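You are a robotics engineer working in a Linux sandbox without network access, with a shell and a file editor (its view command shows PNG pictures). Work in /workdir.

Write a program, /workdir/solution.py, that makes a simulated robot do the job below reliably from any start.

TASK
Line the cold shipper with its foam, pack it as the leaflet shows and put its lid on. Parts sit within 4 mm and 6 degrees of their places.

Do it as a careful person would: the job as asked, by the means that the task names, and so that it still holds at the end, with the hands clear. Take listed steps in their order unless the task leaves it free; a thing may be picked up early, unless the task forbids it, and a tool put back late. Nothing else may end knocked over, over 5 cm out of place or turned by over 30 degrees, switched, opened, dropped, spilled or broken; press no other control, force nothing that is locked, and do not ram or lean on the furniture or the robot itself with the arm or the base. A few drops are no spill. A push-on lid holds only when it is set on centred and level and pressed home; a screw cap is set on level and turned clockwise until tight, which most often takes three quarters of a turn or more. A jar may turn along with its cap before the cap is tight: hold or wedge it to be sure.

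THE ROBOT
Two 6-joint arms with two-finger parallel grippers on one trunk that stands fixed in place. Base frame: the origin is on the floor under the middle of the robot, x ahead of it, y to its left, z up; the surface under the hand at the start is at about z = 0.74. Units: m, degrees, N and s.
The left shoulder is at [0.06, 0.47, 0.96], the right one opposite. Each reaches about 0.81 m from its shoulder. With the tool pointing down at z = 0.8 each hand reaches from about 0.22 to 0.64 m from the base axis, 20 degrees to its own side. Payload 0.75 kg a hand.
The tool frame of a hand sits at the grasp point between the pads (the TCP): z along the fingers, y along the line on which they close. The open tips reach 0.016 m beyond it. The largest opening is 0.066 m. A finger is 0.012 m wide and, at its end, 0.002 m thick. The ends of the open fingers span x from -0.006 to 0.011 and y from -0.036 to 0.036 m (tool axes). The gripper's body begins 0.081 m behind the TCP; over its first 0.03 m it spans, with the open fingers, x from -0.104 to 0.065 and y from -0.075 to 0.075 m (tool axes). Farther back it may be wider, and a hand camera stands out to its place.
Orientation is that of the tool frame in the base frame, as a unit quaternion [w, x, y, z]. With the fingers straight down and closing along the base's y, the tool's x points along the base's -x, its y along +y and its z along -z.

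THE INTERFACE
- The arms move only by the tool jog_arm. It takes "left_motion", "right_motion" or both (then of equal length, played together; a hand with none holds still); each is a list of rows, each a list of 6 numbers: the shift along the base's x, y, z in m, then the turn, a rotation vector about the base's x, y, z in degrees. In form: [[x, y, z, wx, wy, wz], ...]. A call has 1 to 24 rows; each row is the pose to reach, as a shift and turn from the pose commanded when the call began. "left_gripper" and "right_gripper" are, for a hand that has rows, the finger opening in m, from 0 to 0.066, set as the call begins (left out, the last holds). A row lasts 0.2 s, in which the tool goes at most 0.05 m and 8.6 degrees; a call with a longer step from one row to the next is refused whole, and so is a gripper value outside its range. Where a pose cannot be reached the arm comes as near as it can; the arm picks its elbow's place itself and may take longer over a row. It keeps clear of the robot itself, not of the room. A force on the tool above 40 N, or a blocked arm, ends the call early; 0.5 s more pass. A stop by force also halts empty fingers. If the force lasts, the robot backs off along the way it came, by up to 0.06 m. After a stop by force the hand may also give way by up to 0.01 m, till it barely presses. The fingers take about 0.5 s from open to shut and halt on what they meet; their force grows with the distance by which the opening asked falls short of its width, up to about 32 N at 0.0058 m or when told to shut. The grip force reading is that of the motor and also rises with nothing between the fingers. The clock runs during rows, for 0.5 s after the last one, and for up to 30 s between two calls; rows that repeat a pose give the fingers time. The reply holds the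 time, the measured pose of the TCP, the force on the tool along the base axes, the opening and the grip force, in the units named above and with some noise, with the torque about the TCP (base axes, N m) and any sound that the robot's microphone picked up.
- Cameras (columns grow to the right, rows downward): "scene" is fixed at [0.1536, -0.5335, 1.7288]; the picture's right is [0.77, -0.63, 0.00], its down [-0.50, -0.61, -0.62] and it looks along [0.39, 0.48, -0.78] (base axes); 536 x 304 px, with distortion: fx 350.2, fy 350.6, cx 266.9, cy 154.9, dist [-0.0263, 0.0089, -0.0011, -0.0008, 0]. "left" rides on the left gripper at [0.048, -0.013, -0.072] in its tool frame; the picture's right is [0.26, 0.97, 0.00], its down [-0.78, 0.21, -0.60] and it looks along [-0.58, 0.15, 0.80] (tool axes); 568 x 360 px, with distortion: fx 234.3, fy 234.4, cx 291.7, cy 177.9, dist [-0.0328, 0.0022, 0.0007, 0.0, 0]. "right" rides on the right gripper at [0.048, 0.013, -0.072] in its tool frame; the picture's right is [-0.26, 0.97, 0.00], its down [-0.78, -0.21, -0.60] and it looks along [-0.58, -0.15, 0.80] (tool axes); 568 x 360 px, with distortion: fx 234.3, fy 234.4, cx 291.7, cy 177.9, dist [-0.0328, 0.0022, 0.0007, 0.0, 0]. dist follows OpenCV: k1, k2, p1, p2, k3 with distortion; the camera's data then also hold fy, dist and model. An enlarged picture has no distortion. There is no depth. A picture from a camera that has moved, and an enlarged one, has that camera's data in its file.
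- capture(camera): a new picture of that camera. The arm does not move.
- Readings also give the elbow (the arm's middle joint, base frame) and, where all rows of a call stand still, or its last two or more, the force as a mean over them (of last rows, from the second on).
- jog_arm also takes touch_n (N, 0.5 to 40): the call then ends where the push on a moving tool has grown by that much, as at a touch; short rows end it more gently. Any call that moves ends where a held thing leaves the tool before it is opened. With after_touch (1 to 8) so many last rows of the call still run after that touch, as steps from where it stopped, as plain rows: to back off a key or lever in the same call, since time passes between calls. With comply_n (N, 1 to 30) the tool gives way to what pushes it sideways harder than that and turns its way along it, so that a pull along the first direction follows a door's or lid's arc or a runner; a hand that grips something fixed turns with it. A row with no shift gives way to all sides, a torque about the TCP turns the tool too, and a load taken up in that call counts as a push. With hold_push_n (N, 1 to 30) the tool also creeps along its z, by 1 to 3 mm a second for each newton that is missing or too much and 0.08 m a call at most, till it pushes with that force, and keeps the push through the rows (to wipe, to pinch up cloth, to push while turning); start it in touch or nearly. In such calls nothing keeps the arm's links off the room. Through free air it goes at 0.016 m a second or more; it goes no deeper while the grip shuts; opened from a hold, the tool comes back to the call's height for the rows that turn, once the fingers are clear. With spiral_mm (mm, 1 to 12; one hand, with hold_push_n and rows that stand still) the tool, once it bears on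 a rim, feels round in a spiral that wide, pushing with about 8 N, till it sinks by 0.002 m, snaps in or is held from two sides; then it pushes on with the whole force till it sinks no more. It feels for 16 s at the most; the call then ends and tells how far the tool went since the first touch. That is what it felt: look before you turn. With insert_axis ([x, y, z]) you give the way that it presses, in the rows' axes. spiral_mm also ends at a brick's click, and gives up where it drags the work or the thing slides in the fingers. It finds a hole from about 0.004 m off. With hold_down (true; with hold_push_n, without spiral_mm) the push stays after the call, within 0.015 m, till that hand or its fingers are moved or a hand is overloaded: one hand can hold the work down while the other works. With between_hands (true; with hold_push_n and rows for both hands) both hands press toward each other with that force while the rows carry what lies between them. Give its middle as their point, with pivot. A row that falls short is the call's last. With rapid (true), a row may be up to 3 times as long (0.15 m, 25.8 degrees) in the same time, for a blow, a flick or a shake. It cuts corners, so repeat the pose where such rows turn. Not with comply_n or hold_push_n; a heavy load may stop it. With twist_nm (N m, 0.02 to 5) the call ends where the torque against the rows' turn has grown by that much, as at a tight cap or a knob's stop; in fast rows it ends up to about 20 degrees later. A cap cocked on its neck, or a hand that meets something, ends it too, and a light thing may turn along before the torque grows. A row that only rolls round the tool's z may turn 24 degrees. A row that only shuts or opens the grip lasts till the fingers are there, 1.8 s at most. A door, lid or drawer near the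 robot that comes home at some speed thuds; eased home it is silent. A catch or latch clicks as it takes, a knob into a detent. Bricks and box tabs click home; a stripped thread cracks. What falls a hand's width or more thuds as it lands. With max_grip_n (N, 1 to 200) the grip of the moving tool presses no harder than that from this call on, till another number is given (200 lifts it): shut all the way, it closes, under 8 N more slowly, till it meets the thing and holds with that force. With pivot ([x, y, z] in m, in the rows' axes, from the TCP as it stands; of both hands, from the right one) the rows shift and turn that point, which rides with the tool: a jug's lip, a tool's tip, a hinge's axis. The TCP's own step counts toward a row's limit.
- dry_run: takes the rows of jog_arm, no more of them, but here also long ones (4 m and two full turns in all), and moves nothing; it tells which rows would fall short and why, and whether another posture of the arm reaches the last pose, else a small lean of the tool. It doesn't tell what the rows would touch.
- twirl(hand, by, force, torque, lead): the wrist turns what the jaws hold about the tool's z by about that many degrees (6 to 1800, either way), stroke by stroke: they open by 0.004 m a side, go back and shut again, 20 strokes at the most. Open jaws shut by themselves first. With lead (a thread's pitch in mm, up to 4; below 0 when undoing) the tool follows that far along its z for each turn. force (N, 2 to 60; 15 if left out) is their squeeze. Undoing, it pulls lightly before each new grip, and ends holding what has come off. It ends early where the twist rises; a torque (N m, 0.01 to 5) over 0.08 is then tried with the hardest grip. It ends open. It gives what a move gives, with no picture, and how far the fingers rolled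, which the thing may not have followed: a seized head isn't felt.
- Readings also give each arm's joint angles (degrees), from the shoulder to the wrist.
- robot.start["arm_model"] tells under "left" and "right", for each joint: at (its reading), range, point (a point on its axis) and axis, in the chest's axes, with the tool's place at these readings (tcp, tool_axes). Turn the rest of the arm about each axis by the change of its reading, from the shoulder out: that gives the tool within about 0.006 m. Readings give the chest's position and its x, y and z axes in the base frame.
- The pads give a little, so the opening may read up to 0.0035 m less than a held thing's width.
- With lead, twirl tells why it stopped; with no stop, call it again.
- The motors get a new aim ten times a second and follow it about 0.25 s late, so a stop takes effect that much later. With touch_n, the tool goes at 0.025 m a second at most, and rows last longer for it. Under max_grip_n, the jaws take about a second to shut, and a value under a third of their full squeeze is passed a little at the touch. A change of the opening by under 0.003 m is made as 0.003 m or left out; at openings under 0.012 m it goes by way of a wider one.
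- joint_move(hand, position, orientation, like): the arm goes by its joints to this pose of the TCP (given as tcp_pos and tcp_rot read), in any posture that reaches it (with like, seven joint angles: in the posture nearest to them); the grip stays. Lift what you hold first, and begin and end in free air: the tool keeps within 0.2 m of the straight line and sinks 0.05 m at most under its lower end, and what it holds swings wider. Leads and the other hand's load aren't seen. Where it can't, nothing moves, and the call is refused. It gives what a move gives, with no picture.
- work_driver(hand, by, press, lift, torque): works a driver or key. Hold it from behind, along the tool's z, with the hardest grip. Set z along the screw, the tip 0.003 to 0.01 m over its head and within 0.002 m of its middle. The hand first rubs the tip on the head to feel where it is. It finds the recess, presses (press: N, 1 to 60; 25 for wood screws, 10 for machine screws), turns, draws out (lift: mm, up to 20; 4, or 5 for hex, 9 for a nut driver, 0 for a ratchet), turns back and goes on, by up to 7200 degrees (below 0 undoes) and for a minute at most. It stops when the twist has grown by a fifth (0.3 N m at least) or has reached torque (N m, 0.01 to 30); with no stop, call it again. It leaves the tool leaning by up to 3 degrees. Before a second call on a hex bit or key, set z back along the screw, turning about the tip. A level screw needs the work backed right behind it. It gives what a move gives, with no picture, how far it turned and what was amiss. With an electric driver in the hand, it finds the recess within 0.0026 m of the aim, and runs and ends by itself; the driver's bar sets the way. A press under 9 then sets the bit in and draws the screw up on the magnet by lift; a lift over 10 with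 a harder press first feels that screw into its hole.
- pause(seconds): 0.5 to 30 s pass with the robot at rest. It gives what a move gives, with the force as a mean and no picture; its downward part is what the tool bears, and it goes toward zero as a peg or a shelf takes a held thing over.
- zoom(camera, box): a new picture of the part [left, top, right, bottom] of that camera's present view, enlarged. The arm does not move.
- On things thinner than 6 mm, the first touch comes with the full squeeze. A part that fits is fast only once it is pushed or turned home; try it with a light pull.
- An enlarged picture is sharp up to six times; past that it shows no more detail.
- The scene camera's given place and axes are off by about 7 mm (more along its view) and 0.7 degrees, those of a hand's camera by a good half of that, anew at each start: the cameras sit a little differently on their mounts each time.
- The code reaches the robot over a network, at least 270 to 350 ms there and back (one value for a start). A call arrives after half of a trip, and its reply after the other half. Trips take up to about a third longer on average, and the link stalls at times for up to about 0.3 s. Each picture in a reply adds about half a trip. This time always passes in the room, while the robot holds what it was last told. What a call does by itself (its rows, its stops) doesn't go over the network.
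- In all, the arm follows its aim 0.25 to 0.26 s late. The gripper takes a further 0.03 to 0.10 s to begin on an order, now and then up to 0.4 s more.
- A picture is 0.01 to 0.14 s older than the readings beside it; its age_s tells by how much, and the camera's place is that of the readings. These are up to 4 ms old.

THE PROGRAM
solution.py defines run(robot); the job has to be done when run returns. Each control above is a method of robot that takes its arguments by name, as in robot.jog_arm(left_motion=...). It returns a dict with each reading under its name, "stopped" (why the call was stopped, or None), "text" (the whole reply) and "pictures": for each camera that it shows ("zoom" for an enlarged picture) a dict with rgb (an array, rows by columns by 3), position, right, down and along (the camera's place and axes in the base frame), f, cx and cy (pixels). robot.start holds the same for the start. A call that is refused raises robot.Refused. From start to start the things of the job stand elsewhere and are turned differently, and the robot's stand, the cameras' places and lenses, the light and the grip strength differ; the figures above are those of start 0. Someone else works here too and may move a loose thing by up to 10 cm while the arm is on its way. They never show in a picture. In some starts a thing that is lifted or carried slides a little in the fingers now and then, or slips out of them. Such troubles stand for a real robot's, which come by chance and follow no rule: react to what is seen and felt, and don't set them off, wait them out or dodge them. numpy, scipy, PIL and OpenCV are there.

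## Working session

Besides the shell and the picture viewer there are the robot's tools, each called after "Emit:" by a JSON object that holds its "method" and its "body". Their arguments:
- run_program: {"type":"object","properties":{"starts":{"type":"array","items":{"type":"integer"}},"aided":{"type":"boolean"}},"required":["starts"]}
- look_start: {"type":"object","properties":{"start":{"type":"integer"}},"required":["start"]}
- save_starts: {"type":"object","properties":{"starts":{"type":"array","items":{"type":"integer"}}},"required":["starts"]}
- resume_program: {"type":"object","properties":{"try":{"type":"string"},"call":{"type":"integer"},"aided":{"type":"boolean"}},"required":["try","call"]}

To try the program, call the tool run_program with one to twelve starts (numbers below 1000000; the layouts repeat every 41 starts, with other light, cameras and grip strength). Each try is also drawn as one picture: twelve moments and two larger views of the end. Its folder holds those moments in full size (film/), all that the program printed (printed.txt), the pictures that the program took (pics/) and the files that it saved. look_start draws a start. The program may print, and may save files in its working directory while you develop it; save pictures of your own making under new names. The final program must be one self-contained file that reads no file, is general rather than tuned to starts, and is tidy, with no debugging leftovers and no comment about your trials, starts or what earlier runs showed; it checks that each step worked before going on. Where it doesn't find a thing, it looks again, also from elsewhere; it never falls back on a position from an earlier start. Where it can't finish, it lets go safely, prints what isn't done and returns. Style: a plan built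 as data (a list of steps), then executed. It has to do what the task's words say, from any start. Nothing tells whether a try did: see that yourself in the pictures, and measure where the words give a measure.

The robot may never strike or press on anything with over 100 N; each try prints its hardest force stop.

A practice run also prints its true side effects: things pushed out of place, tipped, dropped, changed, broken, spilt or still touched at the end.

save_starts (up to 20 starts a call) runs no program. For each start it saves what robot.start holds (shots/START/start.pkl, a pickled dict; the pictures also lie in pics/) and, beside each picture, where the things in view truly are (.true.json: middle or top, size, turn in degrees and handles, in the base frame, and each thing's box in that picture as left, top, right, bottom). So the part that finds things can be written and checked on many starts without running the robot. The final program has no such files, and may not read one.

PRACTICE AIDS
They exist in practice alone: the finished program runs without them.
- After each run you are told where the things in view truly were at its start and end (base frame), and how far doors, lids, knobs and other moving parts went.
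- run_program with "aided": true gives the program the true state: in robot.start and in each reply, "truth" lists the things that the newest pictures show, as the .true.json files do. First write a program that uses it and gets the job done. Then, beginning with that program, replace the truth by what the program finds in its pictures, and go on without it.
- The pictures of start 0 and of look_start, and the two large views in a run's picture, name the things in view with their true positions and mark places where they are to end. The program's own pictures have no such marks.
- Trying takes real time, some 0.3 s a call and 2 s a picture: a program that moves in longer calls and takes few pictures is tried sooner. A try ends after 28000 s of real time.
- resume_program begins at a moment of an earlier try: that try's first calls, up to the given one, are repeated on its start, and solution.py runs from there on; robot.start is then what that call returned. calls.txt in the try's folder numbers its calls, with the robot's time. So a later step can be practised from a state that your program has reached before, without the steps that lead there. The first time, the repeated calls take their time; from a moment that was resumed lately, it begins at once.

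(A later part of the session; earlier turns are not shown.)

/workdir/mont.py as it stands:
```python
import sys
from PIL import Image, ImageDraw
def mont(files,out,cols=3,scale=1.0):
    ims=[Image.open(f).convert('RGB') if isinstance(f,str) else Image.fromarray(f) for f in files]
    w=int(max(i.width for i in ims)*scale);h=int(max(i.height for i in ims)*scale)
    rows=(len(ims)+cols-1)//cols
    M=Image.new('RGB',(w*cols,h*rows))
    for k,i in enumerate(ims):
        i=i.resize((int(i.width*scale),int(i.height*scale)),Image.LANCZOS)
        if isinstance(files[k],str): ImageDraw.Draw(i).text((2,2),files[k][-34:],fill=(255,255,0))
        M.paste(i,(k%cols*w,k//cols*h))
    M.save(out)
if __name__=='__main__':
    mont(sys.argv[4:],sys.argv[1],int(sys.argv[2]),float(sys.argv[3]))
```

View /workdir/m.png

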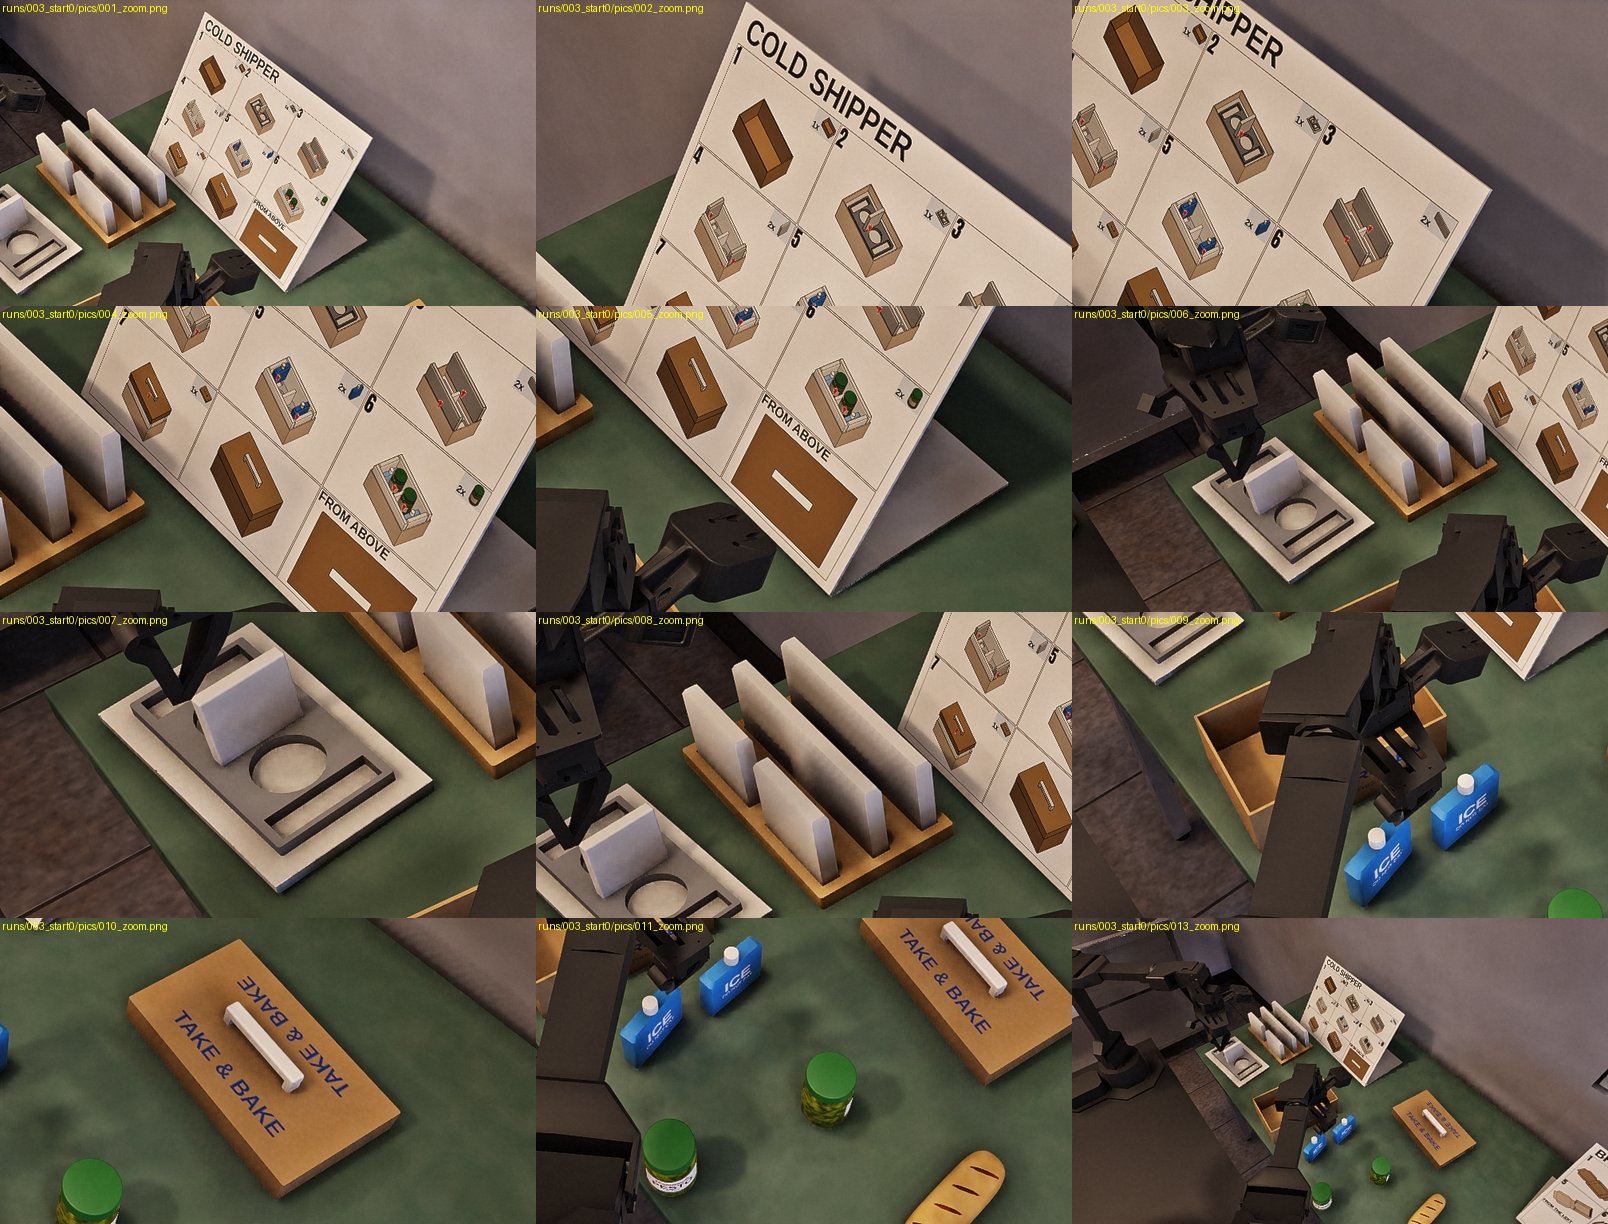

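View /workdir/runs/003_start0/film.png

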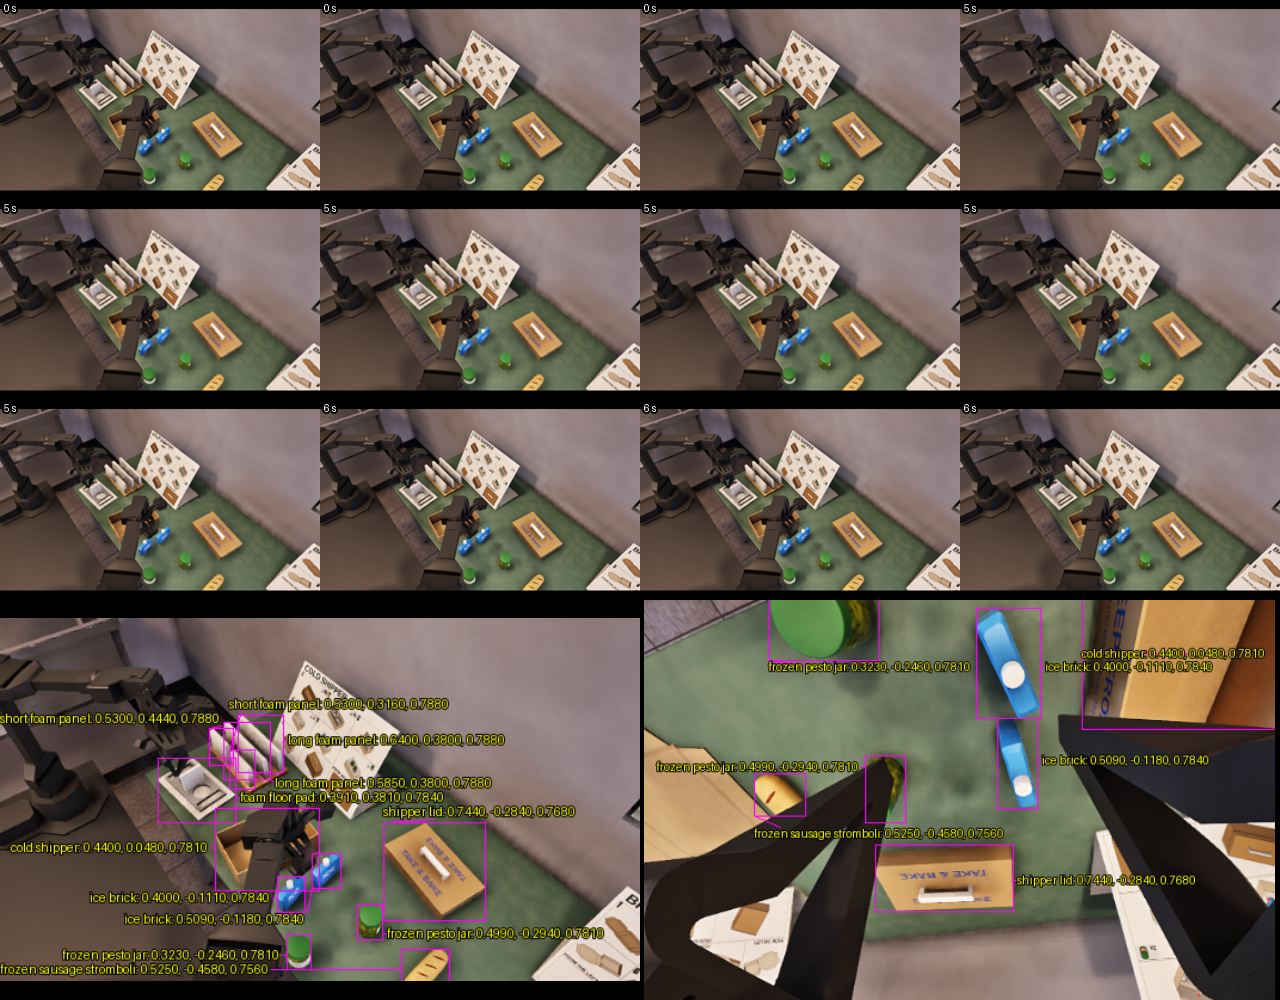

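```bash
cd /workdir && python3 mont.py m.png 4 0.9 $(for i in $(seq 0 19); do echo shots/$i/pics/000_scene.png; done); python3 - <<'E'
import json,pickle
import numpy as np
for s in range(30):
    d=pickle.load(open(f'/workdir/shots/{s}/start.pkl','rb'))
    p=d['pictures']['scene']
    T={}
    for c in ('scene','left','right'):
        for t in json.load(open(f'/workdir/shots/{s}/pics/000_{c}.true.json'))['things']:
            T[(t['name'],tuple(t['centre']))]=t
    def g(n): return ' '.join('(%.2f %.2f %d)'%(t['centre'][0],t['centre'][1],t['yaw']) for t in T.values() if t['name']==n)
    print(s,p['position'].round(2),p['along'].round(2),p['f'],d['pictures']['left']['f'],d['pictures']['right']['f'],d['chest position'],'box',g('cold shipper'),'pad',g('foam floor pad'),'lid',g('shipper lid'),'L',g('long foam panel')[:16], {t['foot_top_z'][0] for t in T.values()},{t['name'] for t in T.values()}-{'cold shipper','foam floor pad','shipper lid','long foam panel','short foam panel','ice brick','frozen pesto jar'})
print({(t['name'],tuple(t['size'])) for s in range(30) for t in json.load(open(f'/workdir/shots/{s}/pics/000_scene.true.json'))['things']})
E
```

```text
0 [ 0.15 -0.53  1.73] [ 0.39  0.48 -0.78] 350.2 234.3 234.3 [-0.0001, 0.0, 0.96] box (0.44 0.05 -7) pad (0.39 0.38 -84) lid (0.74 -0.28 -98) L (0.64 0.38 -90)  {0.74} {'frozen sausage stromboli'}
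1 [0.22 0.02 1.93] [ 0.18  0.03 -0.98] 391.0 234.3 234.3 [-0.0001, -0.0002, 0.96] box (0.42 0.10 56) pad (0.35 0.38 -95) lid (0.62 -0.29 27) L (0.59 0.38 -90)  {0.74} set()
2 [ 0.22 -0.18  1.84] [ 0.2   0.21 -0.96] 269.0 234.3 234.3 [-0.0001, 0.0, 0.96] box (0.48 0.08 -43) pad (0.34 0.39 -103) lid (0.55 -0.22 -100) L (0.59 0.38 -90)  {0.74} set()
3 [-0.06  0.31  2.09] [ 0.38 -0.15 -0.91] 398.0 234.3 234.3 [-0.0001, 0.0, 0.9599] box (0.41 0.14 164) pad (0.33 0.39 -88) lid (0.55 -0.14 -89) L (0.59 0.38 -90)  {0.74} set()
4 [0.28 0.37 1.9 ] [ 0.14 -0.21 -0.97] 279.3 234.3 234.3 [0.0001, 0.0001, 0.9599] box (0.47 0.15 -110) pad (0.40 0.46 -81) lid (0.68 -0.21 93) L (0.64 0.43 -90)  {0.74} set()
5 [ 0.2  -0.2   1.83] [ 0.32  0.22 -0.92] 307.4 234.3 234.3 [0.0001, -0.0002, 0.96] box (0.54 0.05 1) pad (0.45 0.41 -86) lid (0.63 -0.24 -93) L (0.69 0.38 -90)  {0.74} set()
6 [ 0.2  -0.24  1.86] [ 0.28  0.25 -0.93] 332.4 234.3 234.3 [0.0, -0.0001, 0.9599] box (0.47 0.11 146) pad (0.36 0.39 -82) lid (0.62 -0.30 -166) L (0.59 0.38 -90)  {0.74} set()
7 [ 0.1  -0.79  1.43] [ 0.42  0.69 -0.6 ] 380.6 234.3 234.3 [0.0001, -0.0001, 0.96] box (0.51 -0.01 -98) pad (0.37 0.26 -90) lid (0.57 -0.35 -91) L (0.59 0.28 -90)  {0.74} set()
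8 [ 0.25 -0.11  1.88] [ 0.19  0.05 -0.98] 398.0 234.3 234.3 [0.0, -0.0002, 0.9601] box (0.42 0.01 -109) pad (0.35 0.29 98) lid (0.62 -0.33 -175) L (0.59 0.28 -90)  {0.74} set()
9 [0.22 0.17 1.84] [ 0.23 -0.09 -0.97] 387.7 234.3 234.3 [-0.0001, 0.0, 0.9599] box (0.43 0.05 3) pad (0.35 0.29 -87) lid (0.51 -0.36 172) L (0.59 0.28 -90)  {0.74} {'cold shipper leaflet'}
10 [-0.09  0.12  2.18] [ 0.36 -0.07 -0.93] 398.0 234.3 234.3 [-0.0001, 0.0, 0.9601] box (0.41 0.05 -62) pad (0.37 0.35 -89) lid (0.56 -0.30 -117) L (0.59 0.33 -90)  {0.74} set()
11 [ 0.3  -0.09  1.83] [ 0.27  0.14 -0.95] 390.2 234.3 234.3 [0.0, -0.0002, 0.9601] box (0.58 0.09 87) pad (0.39 0.35 -95) lid (0.58 -0.22 -93) L (0.64 0.38 -90)  {0.74} set()
12 [ 0.29 -0.22  1.91] [ 0.19  0.23 -0.95] 290.5 234.3 234.3 [0.0, 0.0001, 0.9601] box (0.57 0.10 30) pad (0.40 0.39 -82) lid (0.60 -0.24 -97) L (0.64 0.38 -90)  {0.74} set()
13 [0.11 0.08 1.92] [ 0.31 -0.1  -0.94] 398.0 234.3 234.3 [0.0001, -0.0, 0.9598] box (0.52 0.01 57) pad (0.35 0.30 -95) lid (0.61 -0.38 -155) L (0.59 0.28 -90)  {0.74} set()
14 [0.25 0.31 1.84] [ 0.18 -0.18 -0.97] 298.4 234.3 234.3 [0.0001, -0.0002, 0.9601] box (0.46 0.08 -106) pad (0.41 0.41 79) lid (0.58 -0.24 -94) L (0.64 0.38 -90)  {0.74} set()
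15 [0.13 0.16 1.93] [ 0.28 -0.13 -0.95] 366.1 234.3 234.3 [-0.0, 0.0, 0.9601] box (0.51 -0.04 12) pad (0.36 0.34 -104) lid (0.62 -0.33 111) L (0.59 0.33 -90)  {0.74} set()
16 [0.23 0.03 1.88] [ 0.21 -0.06 -0.97] 328.7 234.3 234.3 [0.0001, -0.0001, 0.9599] box (0.46 0.01 25) pad (0.34 0.26 -91) lid (0.69 -0.28 169) L (0.59 0.28 -90)  {0.74} set()
17 [0.19 0.45 2.13] [ 0.19 -0.26 -0.95] 398.0 234.3 234.3 [0.0, -0.0001, 0.96] box (0.54 0.07 -167) pad (0.41 0.32 -86) lid (0.58 -0.19 -85) L (0.64 0.38 -90)  {0.74} set()
18 [-0.63  1.12  1.82] [ 0.58 -0.58 -0.56] 398.0 234.3 234.3 [-0.0003, -0.0002, 0.96] box (0.42 0.12 -27) pad (0.35 0.40 -80) lid (0.62 -0.25 157) L (0.59 0.38 -90)  {0.74} {'cold shipper leaflet'}Traceback (most recent call last):
  File "<stdin>", line 11, in <module>
KeyError: 'foot_top_z'
```

View /workdir/m.png

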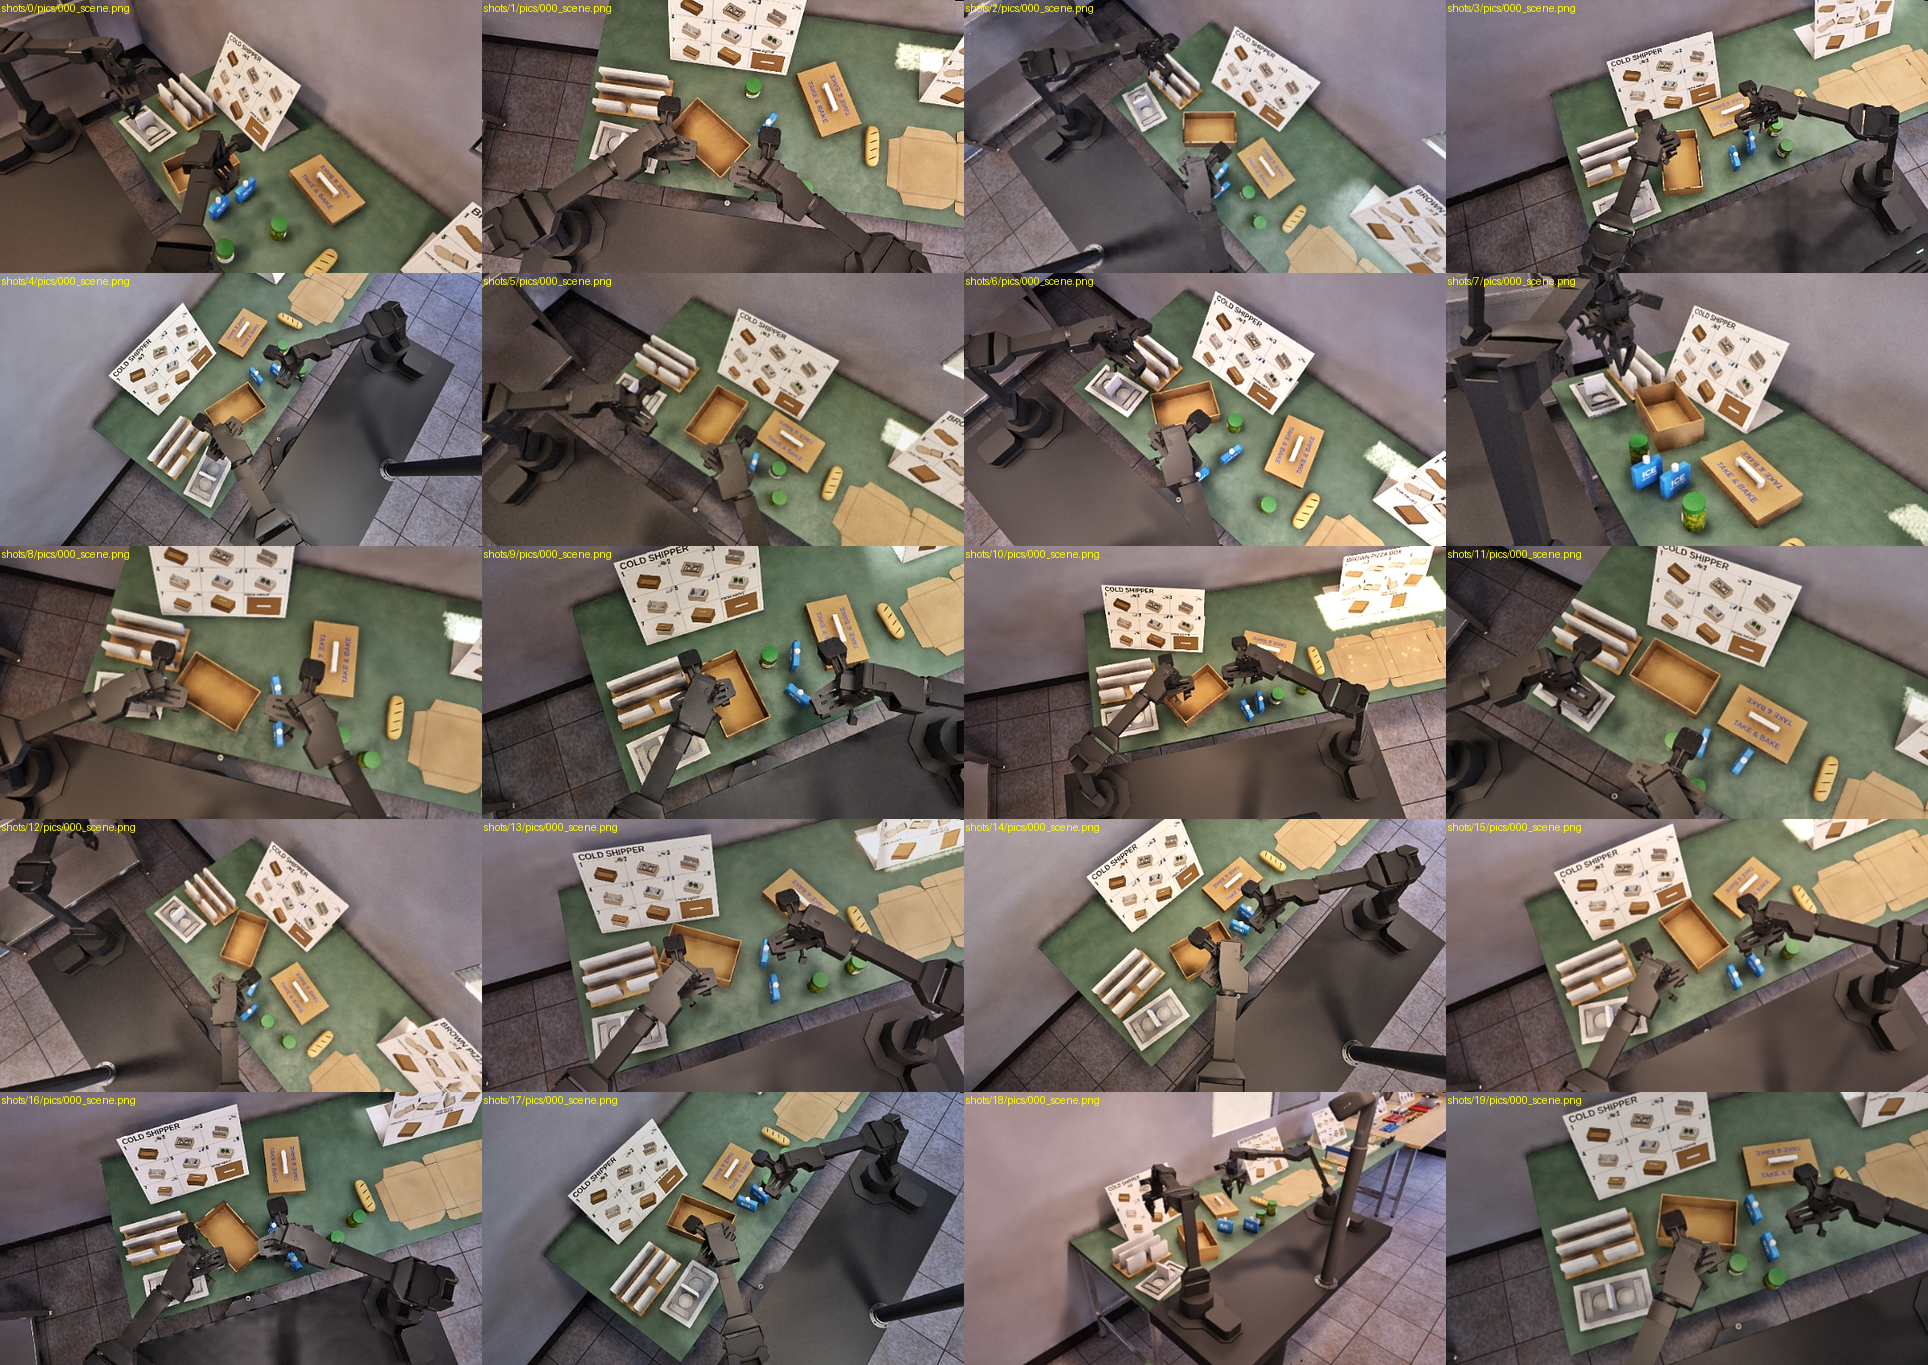

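```bash
cd /workdir && cat > solution.py <<'E'
import numpy as np, time, os
from scipy.spatial.transform import Rotation as Rot
def q2R(q): return Rot.from_quat([q[1],q[2],q[3],q[0]]).as_matrix()
def run(robot):
    print(os.getcwd(), os.cpu_count())
    t=time.time()
    r=robot.jog_arm(left_motion=[[0,0,0,0,0,0]])
    print(time.time()-t, r['text'], list(r.keys()), type(r['pictures']), list(r['pictures'].keys()))
    t=time.time()
    for k,p in r['pictures'].items(): print(k,type(p),p['rgb'].shape, time.time()-t)
    p0=np.array(r['left_tcp_pos']); R0=q2R(r['left_tcp_rot']); cmd=np.zeros(3)
    def mv(d,n,extra=0,**k):
        nonlocal cmd
        d=np.array(d,float); t=time.time()
        rows=[list(d*(i+1)/n)+[0,0,0] for i in range(n)]
        r=robot.jog_arm(left_motion=rows+[rows[-1]]*extra,**k)
        cmd=cmd+d
        print('cmd',(cmd*1000).round(1),'err',((np.array(r['left_tcp_pos'])-p0-cmd)*1000).round(1),Rot.from_matrix(q2R(r['left_tcp_rot'])@R0.T).as_rotvec(degrees=True).round(2),r['left_wrist_force'],r['left_joint angles'],r['clock'],round(time.time()-t,2),r['stopped'])
        return r
    mv([0.1,0,-0.1],5)
    mv([0,0,0],2)
    mv([0,0,0],5)
    for ax in range(3):
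        for s in (1,1,1,1,1,1,-1,-1,-1,-1,-1,-1,-1,-1):
            d=np.zeros(3); d[ax]=s*0.002
            r=mv(d,1)
    print(r['text'])
    r=robot.pause(seconds=0.5); print(r['text'])
    r=robot.capture(camera='left'); print(r['text'], r.keys())
    r=robot.dry_run(left_motion=[[0.5,0,0,0,0,0]]); print(r['text'], r.keys())
    r=robot.dry_run(left_motion=[[0.1,0,0,0,0,0]]); print(r['text'], r.keys())
E
```

```text
(no output)
```

Emit:
{"method": "run_program", "body": {"starts": [0], "aided": true}}

```text
start 0: the program ran to its end; ended at 53 s after 50 calls; force stops 0; side effects: none; picture: runs/004_start0/film.png
truly, at the start (base frame, m): cold shipper middle [0.44, 0.048, 0.781], turned -7.0 degrees; foam floor pad middle [0.391, 0.381, 0.784], turned -84.0 degrees; long foam panel middle [0.64, 0.38, 0.788], turned -90.0 degrees; short foam panel middle [0.53, 0.444, 0.788], turned -90.0 degrees; ice brick middle [0.509, -0.118, 0.784], turned -85.0 degrees; frozen pesto jar middle [0.499, -0.294, 0.781], turned 72.0 degrees; long foam panel middle [0.585, 0.38, 0.788], turned -90.0 degrees; short foam panel middle [0.53, 0.316, 0.788], turned -90.0 degrees; ice brick middle [0.4, -0.111, 0.784], turned -76.0 degrees; frozen pesto jar middle [0.323, -0.246, 0.781], turned -32.0 degrees; shipper lid middle [0.744, -0.284, 0.768], turned -98.0 degrees; frozen sausage stromboli middle [0.525, -0.458, 0.756], turned -87.0 degrees
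truly, at the end (base frame, m): cold shipper middle [0.44, 0.048, 0.781], turned -7.0 degrees; foam floor pad middle [0.391, 0.381, 0.784], turned -84.0 degrees; long foam panel middle [0.64, 0.38, 0.788], turned -90.0 degrees; short foam panel middle [0.53, 0.444, 0.788], turned -90.0 degrees; ice brick middle [0.509, -0.118, 0.784], turned -85.0 degrees; frozen pesto jar middle [0.499, -0.294, 0.781], turned 72.0 degrees; long foam panel middle [0.585, 0.38, 0.788], turned -90.0 degrees; short foam panel middle [0.53, 0.316, 0.788], turned -90.0 degrees; ice brick middle [0.4, -0.111, 0.784], turned -76.0 degrees; frozen pesto jar middle [0.323, -0.246, 0.781], turned -32.0 degrees; shipper lid middle [0.744, -0.284, 0.768], turned -98.0 degrees; frozen sausage stromboli middle [0.525, -0.458, 0.756], turned -87.0 degrees; cold shipper leaflet middle [0.789, 0.192, 0.873], turned -92.0 degrees
8 0.44 None
cmd [ 96.  -4. -98.] err [1.  0.6 3.8] [-0.46 -0.34 -0.  ] [0.4, -1.1, 3.6] [40.8, 20.3, 0.0, 77.7, -0.2, 82.9, 40.6] 46.9 0.41 None
cmd [  96.   -4. -100.] err [0.7 0.8 3.3] [-0.46 -0.23  0.  ] [1.1, -0.3, 2.6] [40.8, 20.4, 0.0, 78.1, -0.2, 82.5, 40.6] 47.9 0.44 None
cmd [  96.   -4. -102.] err [1.1 0.6 3.7] [-0.46 -0.34 -0.  ] [1.0, 0.8, 3.1] [40.8, 20.4, 0.0, 78.3, -0.2, 82.1, 40.6] 49.0 0.6 None
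cmd [  96.   -4. -104.] err [0.4 1.1 3.2] [-0.34 -0.23  0.  ] [1.8, -1.0, 2.2] [40.8, 20.4, 0.0, 78.8, -0.2, 81.7, 40.6] 50.1 0.44 None
clock: 50.1
left_tcp_pos: [0.4034, 0.1742, 0.9723]
left_tcp_rot: [-0.005, 0.002, 1.0, 0.007]
left_wrist_force: [1.8, -1.0, 2.2]
left_wrist_torque: [0.03, 0.08, -0.1]
left_width: 0.0659
left_finger_force: 0.1
left_joint angles: [40.8, 20.4, 0.0, 78.8, -0.2, 81.7, 40.6]
left_elbow: [0.1811, 0.365, 1.22]
right_tcp_pos: [0.3904, -0.1423, 0.9707]
right_tcp_rot: [-0.009, -0.002, 1.0, -0.007]
right_wrist_force: [0.7, 1.6, 1.2]
right_wrist_torque: [-0.14, 0.02, 0.0]
right_width: 0.0659
right_finger_force: 0.1
right_joint angles: [44.7, 23.2, 0.0, 74.8, 0.1, 83.3, 44.4]
right_elbow: [0.1831, -0.3481, 1.2118]
left joints allow a turn about the tool's z of: [210.0, -130.0]
chest position: [-0.0001, 0.0, 0.96]
chest axes: [[1.0, 0.0, 0.0], [0.0, 1.0, 0.0], [0.0, 0.0, 1.0]]
clock: 51.4
left_tcp_pos: [0.4035, 0.1741, 0.9722]
left_tcp_rot: [-0.005, 0.002, 1.0, 0.007]
left_wrist_force: [1.4, -1.2, 3.0]
left_mean force: [1.54, -0.67, 3.55]
left_wrist_torque: [0.06, 0.12, -0.09]
left_width: 0.0659
left_finger_force: 0.0
left_joint angles: [40.8, 20.4, 0.0, 78.8, -0.2, 81.7, 40.6]
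left_elbow: [0.1811, 0.365, 1.22]
right_tcp_pos: [0.3904, -0.1423, 0.9707]
right_tcp_rot: [-0.009, -0.002, 1.0, -0.007]
right_wrist_force: [2.1, 1.3, 0.7]
right_mean force: [1.65, 1.63, 0.9]
right_wrist_torque: [-0.1, 0.05, 0.01]
right_width: 0.0659
right_finger_force: 0.0
right_joint angles: [44.7, 23.2, 0.0, 74.8, 0.1, 83.3, 44.4]
right_elbow: [0.1831, -0.3481, 1.2118]
chest position: [-0.0001, 0.0, 0.96]
chest axes: [[1.0, 0.0, 0.0], [0.0, 1.0, 0.0], [0.0, 0.0, 1.0]]
taken dict_keys(['stopped', 'text', 'taken', 'truth', 'pictures'])
left hand would fall short: row 1 (row 1: the arm is stretched; short by 0.36 m and 0.0 degrees; no clear posture reaches the last pose from here) dict_keys(['stopped', 'text', 'left hand would fall short', 'truth', 'pictures'])
every row is in reach dict_keys(['stopped', 'text', 'every row is in reach', 'truth', 'pictures'])
```

```bash
cd /workdir; d=$(ls -d runs/*|tail -1); cat $d/printed.txt; ls $d/pics
```

```text
/workdir/runs/004_start0 2
0.3855173587799072 clock: 0.9
left_tcp_pos: [0.307, 0.1771, 1.0731]
left_tcp_rot: [-0.007, 0.002, 1.0, 0.01]
left_wrist_force: [-0.2, 1.0, 0.2]
left_mean force: [-0.59, 0.98, -0.33]
left_wrist_torque: [-0.1, 0.03, -0.02]
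left_width: 0.0659
left_finger_force: 0.1
left_joint angles: [49.9, 5.6, 0.0, 80.5, -0.1, 95.2, 49.7]
left_elbow: [0.117, 0.4018, 1.2531]
right_tcp_pos: [0.3905, -0.1423, 0.9707]
right_tcp_rot: [-0.009, -0.002, 1.0, -0.007]
right_wrist_force: [2.3, 1.9, 1.1]
right_mean force: [1.81, 2.26, 1.29]
right_wrist_torque: [-0.09, 0.0, 0.0]
right_width: 0.0659
right_finger_force: 0.0
right_joint angles: [44.7, 23.2, 0.0, 74.8, 0.1, 83.3, 44.4]
right_elbow: [0.1831, -0.3481, 1.2118]
left joints allow a turn about the tool's z of: [220.0, -120.0]
chest position: [-0.0001, 0.0, 0.96]
chest axes: [[1.0, 0.0, 0.0], [0.0, 1.0, 0.0], [0.0, 0.0, 1.0]] ['stopped', 'text', 'clock', 'left_tcp_pos', 'left_tcp_rot', 'left_wrist_force', 'left_mean force', 'left_wrist_torque', 'left_width', 'left_finger_force', 'left_joint angles', 'left_elbow', 'right_tcp_pos', 'right_tcp_rot', 'right_wrist_force', 'right_mean force', 'right_wrist_torque', 'right_width', 'right_finger_force', 'right_joint angles', 'right_elbow', "left joints allow a turn about the tool's z of", 'chest position', 'chest axes', 'truth', 'pictures'] <class 'dict'> []
cmd [ 100.    0. -100.] err [-5.8  0.9 -1.8] [0.23 0.46 0.23] [-7.2, 6.0, -1.6] [40.6, 20.3, 0.0, 79.3, -0.2, 82.3, 40.6] 2.7 0.77 None
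cmd [ 100.    0. -100.] err [-5.5  0.6 -1.8] [0.12 0.46 0.23] [-8.1, 5.7, -1.6] [40.6, 20.3, 0.0, 79.3, -0.2, 82.3, 40.6] 4.0 0.49 None
cmd [ 100.    0. -100.] err [-5.5  0.6 -1.8] [0.12 0.46 0.23] [-7.2, 5.6, -1.4] [40.6, 20.3, 0.0, 79.3, -0.2, 82.3, 40.6] 5.8 0.68 None
cmd [ 102.    0. -100.] err [-4.7  0.  -1.2] [0.12 0.34 0.12] [-8.4, 6.6, -2.8] [40.5, 20.6, 0.0, 78.6, -0.2, 82.3, 40.4] 6.9 0.59 None
cmd [ 104.    0. -100.] err [-5.2 -0.5 -0.9] [0.   0.34 0.12] [-8.3, 6.9, -1.3] [40.4, 20.9, 0.0, 78.2, -0.2, 82.5, 40.3] 7.9 0.42 None
cmd [ 106.    0. -100.] err [-5.1  0.  -1.4] [0.12 0.34 0.12] [-9.0, 7.1, -2.6] [40.2, 21.3, 0.0, 77.7, -0.2, 82.7, 40.1] 9.0 0.42 None
cmd [ 108.    0. -100.] err [-4.2 -0.1 -1.2] [0.12 0.34 0.12] [-8.4, 6.2, -2.5] [40.0, 21.6, 0.0, 77.0, -0.2, 82.9, 39.8] 10.0 0.41 None
cmd [ 110.    0. -100.] err [-5.3 -0.3 -0.7] [0.   0.34 0.12] [-8.5, 6.0, -2.0] [39.9, 21.8, 0.0, 76.7, -0.2, 83.1, 39.8] 11.1 0.41 None
cmd [ 112.    0. -100.] err [-4.7 -0.3 -1.2] [0.   0.34 0.12] [-8.3, 6.0, -2.9] [39.7, 22.2, 0.0, 76.2, -0.2, 83.2, 39.5] 12.1 0.57 None
cmd [ 110.    0. -100.] err [-2.7 -0.3 -1.2] [0.   0.34 0.12] [-3.3, 2.6, -0.9] [39.7, 22.2, 0.0, 76.2, -0.2, 83.2, 39.6] 13.2 0.42 None
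cmd [ 108.    0. -100.] err [-0.5 -0.5 -1.3] [0.   0.23 0.12] [4.6, -3.9, 3.0] [39.7, 22.2, 0.0, 76.2, -0.2, 83.1, 39.6] 14.2 0.45 None
cmd [ 106.    0. -100.] err [ 0.9  0.1 -2.6] [0.   0.34 0.12] [6.0, -4.7, 2.0] [39.7, 22.2, 0.0, 76.4, -0.2, 83.0, 39.6] 15.2 0.44 None
cmd [ 104.    0. -100.] err [ 0.7  1.6 -7.4] [0.46 0.8  0.12] [9.5, -7.3, 0.6] [39.7, 22.2, 0.0, 77.4, -0.2, 82.6, 39.6] 16.3 0.47 None
cmd [ 102.    0. -100.] err [-0.1  1.1 -7.3] [0.46 0.8  0.  ] [8.5, -7.0, 1.7] [40.0, 21.9, 0.0, 77.9, -0.2, 82.5, 39.8] 17.4 0.64 None
cmd [ 100.    0. -100.] err [-0.   1.2 -7.1] [0.46 0.8  0.  ] [10.0, -6.7, 1.0] [40.2, 21.5, 0.0, 78.4, -0.2, 82.4, 40.0] 18.4 0.44 None
cmd [  98.    0. -100.] err [ 0.5  0.8 -7.4] [0.46 0.8  0.12] [8.9, -6.8, -0.2] [40.3, 21.4, 0.0, 78.7, -0.2, 82.2, 40.1] 19.5 0.45 None
cmd [  96.    0. -100.] err [ 0.1  1.1 -7.2] [0.46 0.8  0.  ] [8.8, -7.7, 0.7] [40.5, 21.0, 0.0, 79.2, -0.2, 82.1, 40.3] 20.6 0.43 None
cmd [  96.    2. -100.] err [-0.7 -0.3 -7.2] [0.46 0.8  0.  ] [8.5, -7.2, 1.2] [40.5, 20.8, 0.0, 79.6, -0.2, 81.9, 40.3] 21.6 0.42 None
cmd [  96.    4. -100.] err [-1.5 -1.5 -7.4] [0.46 0.69 0.  ] [8.9, -8.0, 0.5] [40.5, 20.6, 0.0, 79.9, -0.2, 81.7, 40.3] 22.7 0.64 None
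cmd [  96.    6. -100.] err [-1.5 -2.6 -6.8] [0.35 0.69 0.12] [7.9, -7.9, 0.7] [40.4, 20.4, 0.0, 80.1, -0.2, 81.7, 40.3] 23.7 0.45 None
cmd [  96.    8. -100.] err [-2.4 -2.9 -6.9] [0.46 0.69 0.12] [8.0, -8.0, 1.0] [40.3, 20.1, 0.0, 80.6, -0.2, 81.6, 40.1] 24.8 0.46 None
cmd [  96.   10. -100.] err [-1.6 -3.  -7.1] [0.46 0.8  0.12] [7.6, -8.4, 1.2] [40.0, 19.9, 0.0, 80.9, -0.2, 81.5, 39.9] 25.8 0.45 None
cmd [  96.   12. -100.] err [-1.3 -2.9 -6.4] [0.35 0.8  0.12] [8.8, -7.5, 1.5] [39.8, 19.7, 0.0, 81.1, -0.2, 81.4, 39.7] 26.8 0.45 None
cmd [  96.   10. -100.] err [-1.5 -0.5 -6.7] [0.35 0.8  0.12] [4.2, -5.3, -0.2] [39.8, 19.6, 0.0, 81.3, -0.2, 81.3, 39.6] 27.9 0.61 None
cmd [  96.    8. -100.] err [-2.   2.  -6.6] [0.58 0.91 0.12] [-0.3, 1.1, -2.5] [39.8, 19.6, 0.0, 81.3, -0.2, 81.5, 39.6] 28.9 0.42 None
cmd [  96.    6. -100.] err [-1.9  3.6 -6.2] [0.46 0.8  0.12] [-3.2, 3.1, -2.3] [39.8, 19.6, 0.0, 81.2, -0.2, 81.5, 39.6] 30.0 0.44 None
cmd [  96.    4. -100.] err [-2.7  2.9 -5.1] [0.35 0.69 0.  ] [-4.2, 3.8, -3.2] [40.1, 19.6, 0.0, 80.9, -0.2, 81.6, 39.9] 31.1 0.42 None
cmd [  96.    2. -100.] err [-2.7  3.3 -3.1] [0.23 0.46 0.  ] [-5.2, 5.5, -3.3] [40.3, 19.6, 0.0, 80.5, -0.2, 81.8, 40.1] 32.1 0.44 None
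cmd [  96.    0. -100.] err [-2.8  2.6 -1.2] [0.   0.23 0.  ] [-6.5, 7.2, -1.8] [40.5, 19.7, 0.0, 80.0, -0.2, 81.9, 40.3] 33.1 0.59 None
cmd [  96.   -2. -100.] err [-2.7  3.2 -0.7] [0.   0.23 0.  ] [-8.1, 6.7, -2.2] [40.7, 19.9, 0.0, 79.7, -0.2, 82.1, 40.5] 34.2 0.42 None
cmd [  96.   -4. -100.] err [-2.8  3.9 -0.8] [0.   0.23 0.  ] [-6.2, 7.8, -2.1] [40.8, 20.1, 0.0, 79.4, -0.2, 82.2, 40.6] 35.3 0.42 None
cmd [ 96.  -4. -98.] err [-2.2  3.6 -1.9] [0.   0.23 0.  ] [-5.9, 5.6, -2.3] [40.8, 20.2, 0.0, 79.1, -0.2, 82.5, 40.6] 36.3 0.44 None
cmd [ 96.  -4. -96.] err [-2.5  3.5 -2.4] [0.12 0.34 0.  ] [-5.9, 6.5, -1.6] [40.8, 20.2, 0.0, 78.8, -0.2, 82.8, 40.6] 37.3 0.42 None
cmd [ 96.  -4. -94.] err [-2.3  3.5 -2.7] [0.12 0.34 0.  ] [-6.0, 5.5, -2.9] [40.8, 20.2, 0.0, 78.5, -0.2, 83.2, 40.6] 38.4 0.63 None
cmd [ 96.  -4. -92.] err [-2.4  3.3 -3.1] [0.12 0.46 0.  ] [-5.7, 5.8, -1.4] [40.8, 20.2, 0.0, 78.2, -0.2, 83.6, 40.6] 39.5 0.46 None
cmd [ 96.  -4. -90.] err [-2.1  3.5 -3.8] [0.23 0.46 0.  ] [-5.8, 6.4, -2.4] [40.8, 20.2, 0.0, 77.9, -0.2, 83.9, 40.6] 40.5 0.42 None
cmd [ 96.  -4. -88.] err [-2.4  3.3 -4.3] [0.23 0.57 0.  ] [-5.4, 5.6, -2.6] [40.8, 20.2, 0.0, 77.6, -0.2, 84.3, 40.6] 41.5 0.43 None
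cmd [ 96.  -4. -90.] err [-2.1  3.  -2.3] [0.23 0.46 0.  ] [-5.4, 4.5, -1.8] [40.8, 20.2, 0.0, 77.6, -0.2, 84.1, 40.6] 42.6 0.43 None
cmd [ 96.  -4. -92.] err [-1.1  2.4 -0.2] [0.   0.23 0.  ] [-1.3, 2.4, 0.2] [40.8, 20.2, 0.0, 77.6, -0.2, 83.8, 40.6] 43.7 0.63 None
cmd [ 96.  -4. -94.] err [-0.1  1.4  1.8] [-0.23 -0.11  0.  ] [-0.4, 1.4, 2.0] [40.8, 20.2, 0.0, 77.6, -0.2, 83.4, 40.6] 44.7 0.41 None
cmd [ 96.  -4. -96.] err [0.8 0.7 3. ] [-0.46 -0.34 -0.  ] [1.8, -0.4, 3.2] [40.8, 20.2, 0.0, 77.6, -0.2, 83.1, 40.6] 45.8 0.44 None
cmd [ 96.  -4. -98.] err [1.  0.6 3.8] [-0.46 -0.34 -0.  ] [0.4, -1.1, 3.6] [40.8, 20.3, 0.0, 77.7, -0.2, 82.9, 40.6] 46.9 0.41 None
cmd [  96.   -4. -100.] err [0.7 0.8 3.3] [-0.46 -0.23  0.  ] [1.1, -0.3, 2.6] [40.8, 20.4, 0.0, 78.1, -0.2, 82.5, 40.6] 47.9 0.44 None
cmd [  96.   -4. -102.] err [1.1 0.6 3.7] [-0.46 -0.34 -0.  ] [1.0, 0.8, 3.1] [40.8, 20.4, 0.0, 78.3, -0.2, 82.1, 40.6] 49.0 0.6 None
cmd [  96.   -4. -104.] err [0.4 1.1 3.2] [-0.34 -0.23  0.  ] [1.8, -1.0, 2.2] [40.8, 20.4, 0.0, 78.8, -0.2, 81.7, 40.6] 50.1 0.44 None
clock: 50.1
left_tcp_pos: [0.4034, 0.1742, 0.9723]
left_tcp_rot: [-0.005, 0.002, 1.0, 0.007]
left_wrist_force: [1.8, -1.0, 2.2]
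left_wrist_torque: [0.03, 0.08, -0.1]
left_width: 0.0659
left_finger_force: 0.1
left_joint angles: [40.8, 20.4, 0.0, 78.8, -0.2, 81.7, 40.6]
left_elbow: [0.1811, 0.365, 1.22]
right_tcp_pos: [0.3904, -0.1423, 0.9707]
right_tcp_rot: [-0.009, -0.002, 1.0, -0.007]
right_wrist_force: [0.7, 1.6, 1.2]
right_wrist_torque: [-0.14, 0.02, 0.0]
right_width: 0.0659
right_finger_force: 0.1
right_joint angles: [44.7, 23.2, 0.0, 74.8, 0.1, 83.3, 44.4]
right_elbow: [0.1831, -0.3481, 1.2118]
left joints allow a turn about the tool's z of: [210.0, -130.0]
chest position: [-0.0001, 0.0, 0.96]
chest axes: [[1.0, 0.0, 0.0], [0.0, 1.0, 0.0], [0.0, 0.0, 1.0]]
clock: 51.4
left_tcp_pos: [0.4035, 0.1741, 0.9722]
left_tcp_rot: [-0.005, 0.002, 1.0, 0.007]
left_wrist_force: [1.4, -1.2, 3.0]
left_mean force: [1.54, -0.67, 3.55]
left_wrist_torque: [0.06, 0.12, -0.09]
left_width: 0.0659
left_finger_force: 0.0
left_joint angles: [40.8, 20.4, 0.0, 78.8, -0.2, 81.7, 40.6]
left_elbow: [0.1811, 0.365, 1.22]
right_tcp_pos: [0.3904, -0.1423, 0.9707]
right_tcp_rot: [-0.009, -0.002, 1.0, -0.007]
right_wrist_force: [2.1, 1.3, 0.7]
right_mean force: [1.65, 1.63, 0.9]
right_wrist_torque: [-0.1, 0.05, 0.01]
right_width: 0.0659
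right_finger_force: 0.0
right_joint angles: [44.7, 23.2, 0.0, 74.8, 0.1, 83.3, 44.4]
right_elbow: [0.1831, -0.3481, 1.2118]
chest position: [-0.0001, 0.0, 0.96]
chest axes: [[1.0, 0.0, 0.0], [0.0, 1.0, 0.0], [0.0, 0.0, 1.0]]
taken dict_keys(['stopped', 'text', 'taken', 'truth', 'pictures'])
left hand would fall short: row 1 (row 1: the arm is stretched; short by 0.36 m and 0.0 degrees; no clear posture reaches the last pose from here) dict_keys(['stopped', 'text', 'left hand would fall short', 'truth', 'pictures'])
every row is in reach dict_keys(['stopped', 'text', 'every row is in reach', 'truth', 'pictures'])
000_left.json
000_left.png
000_right.json
000_right.png
000_scene.json
000_scene.png
057_left.json
057_left.png
```

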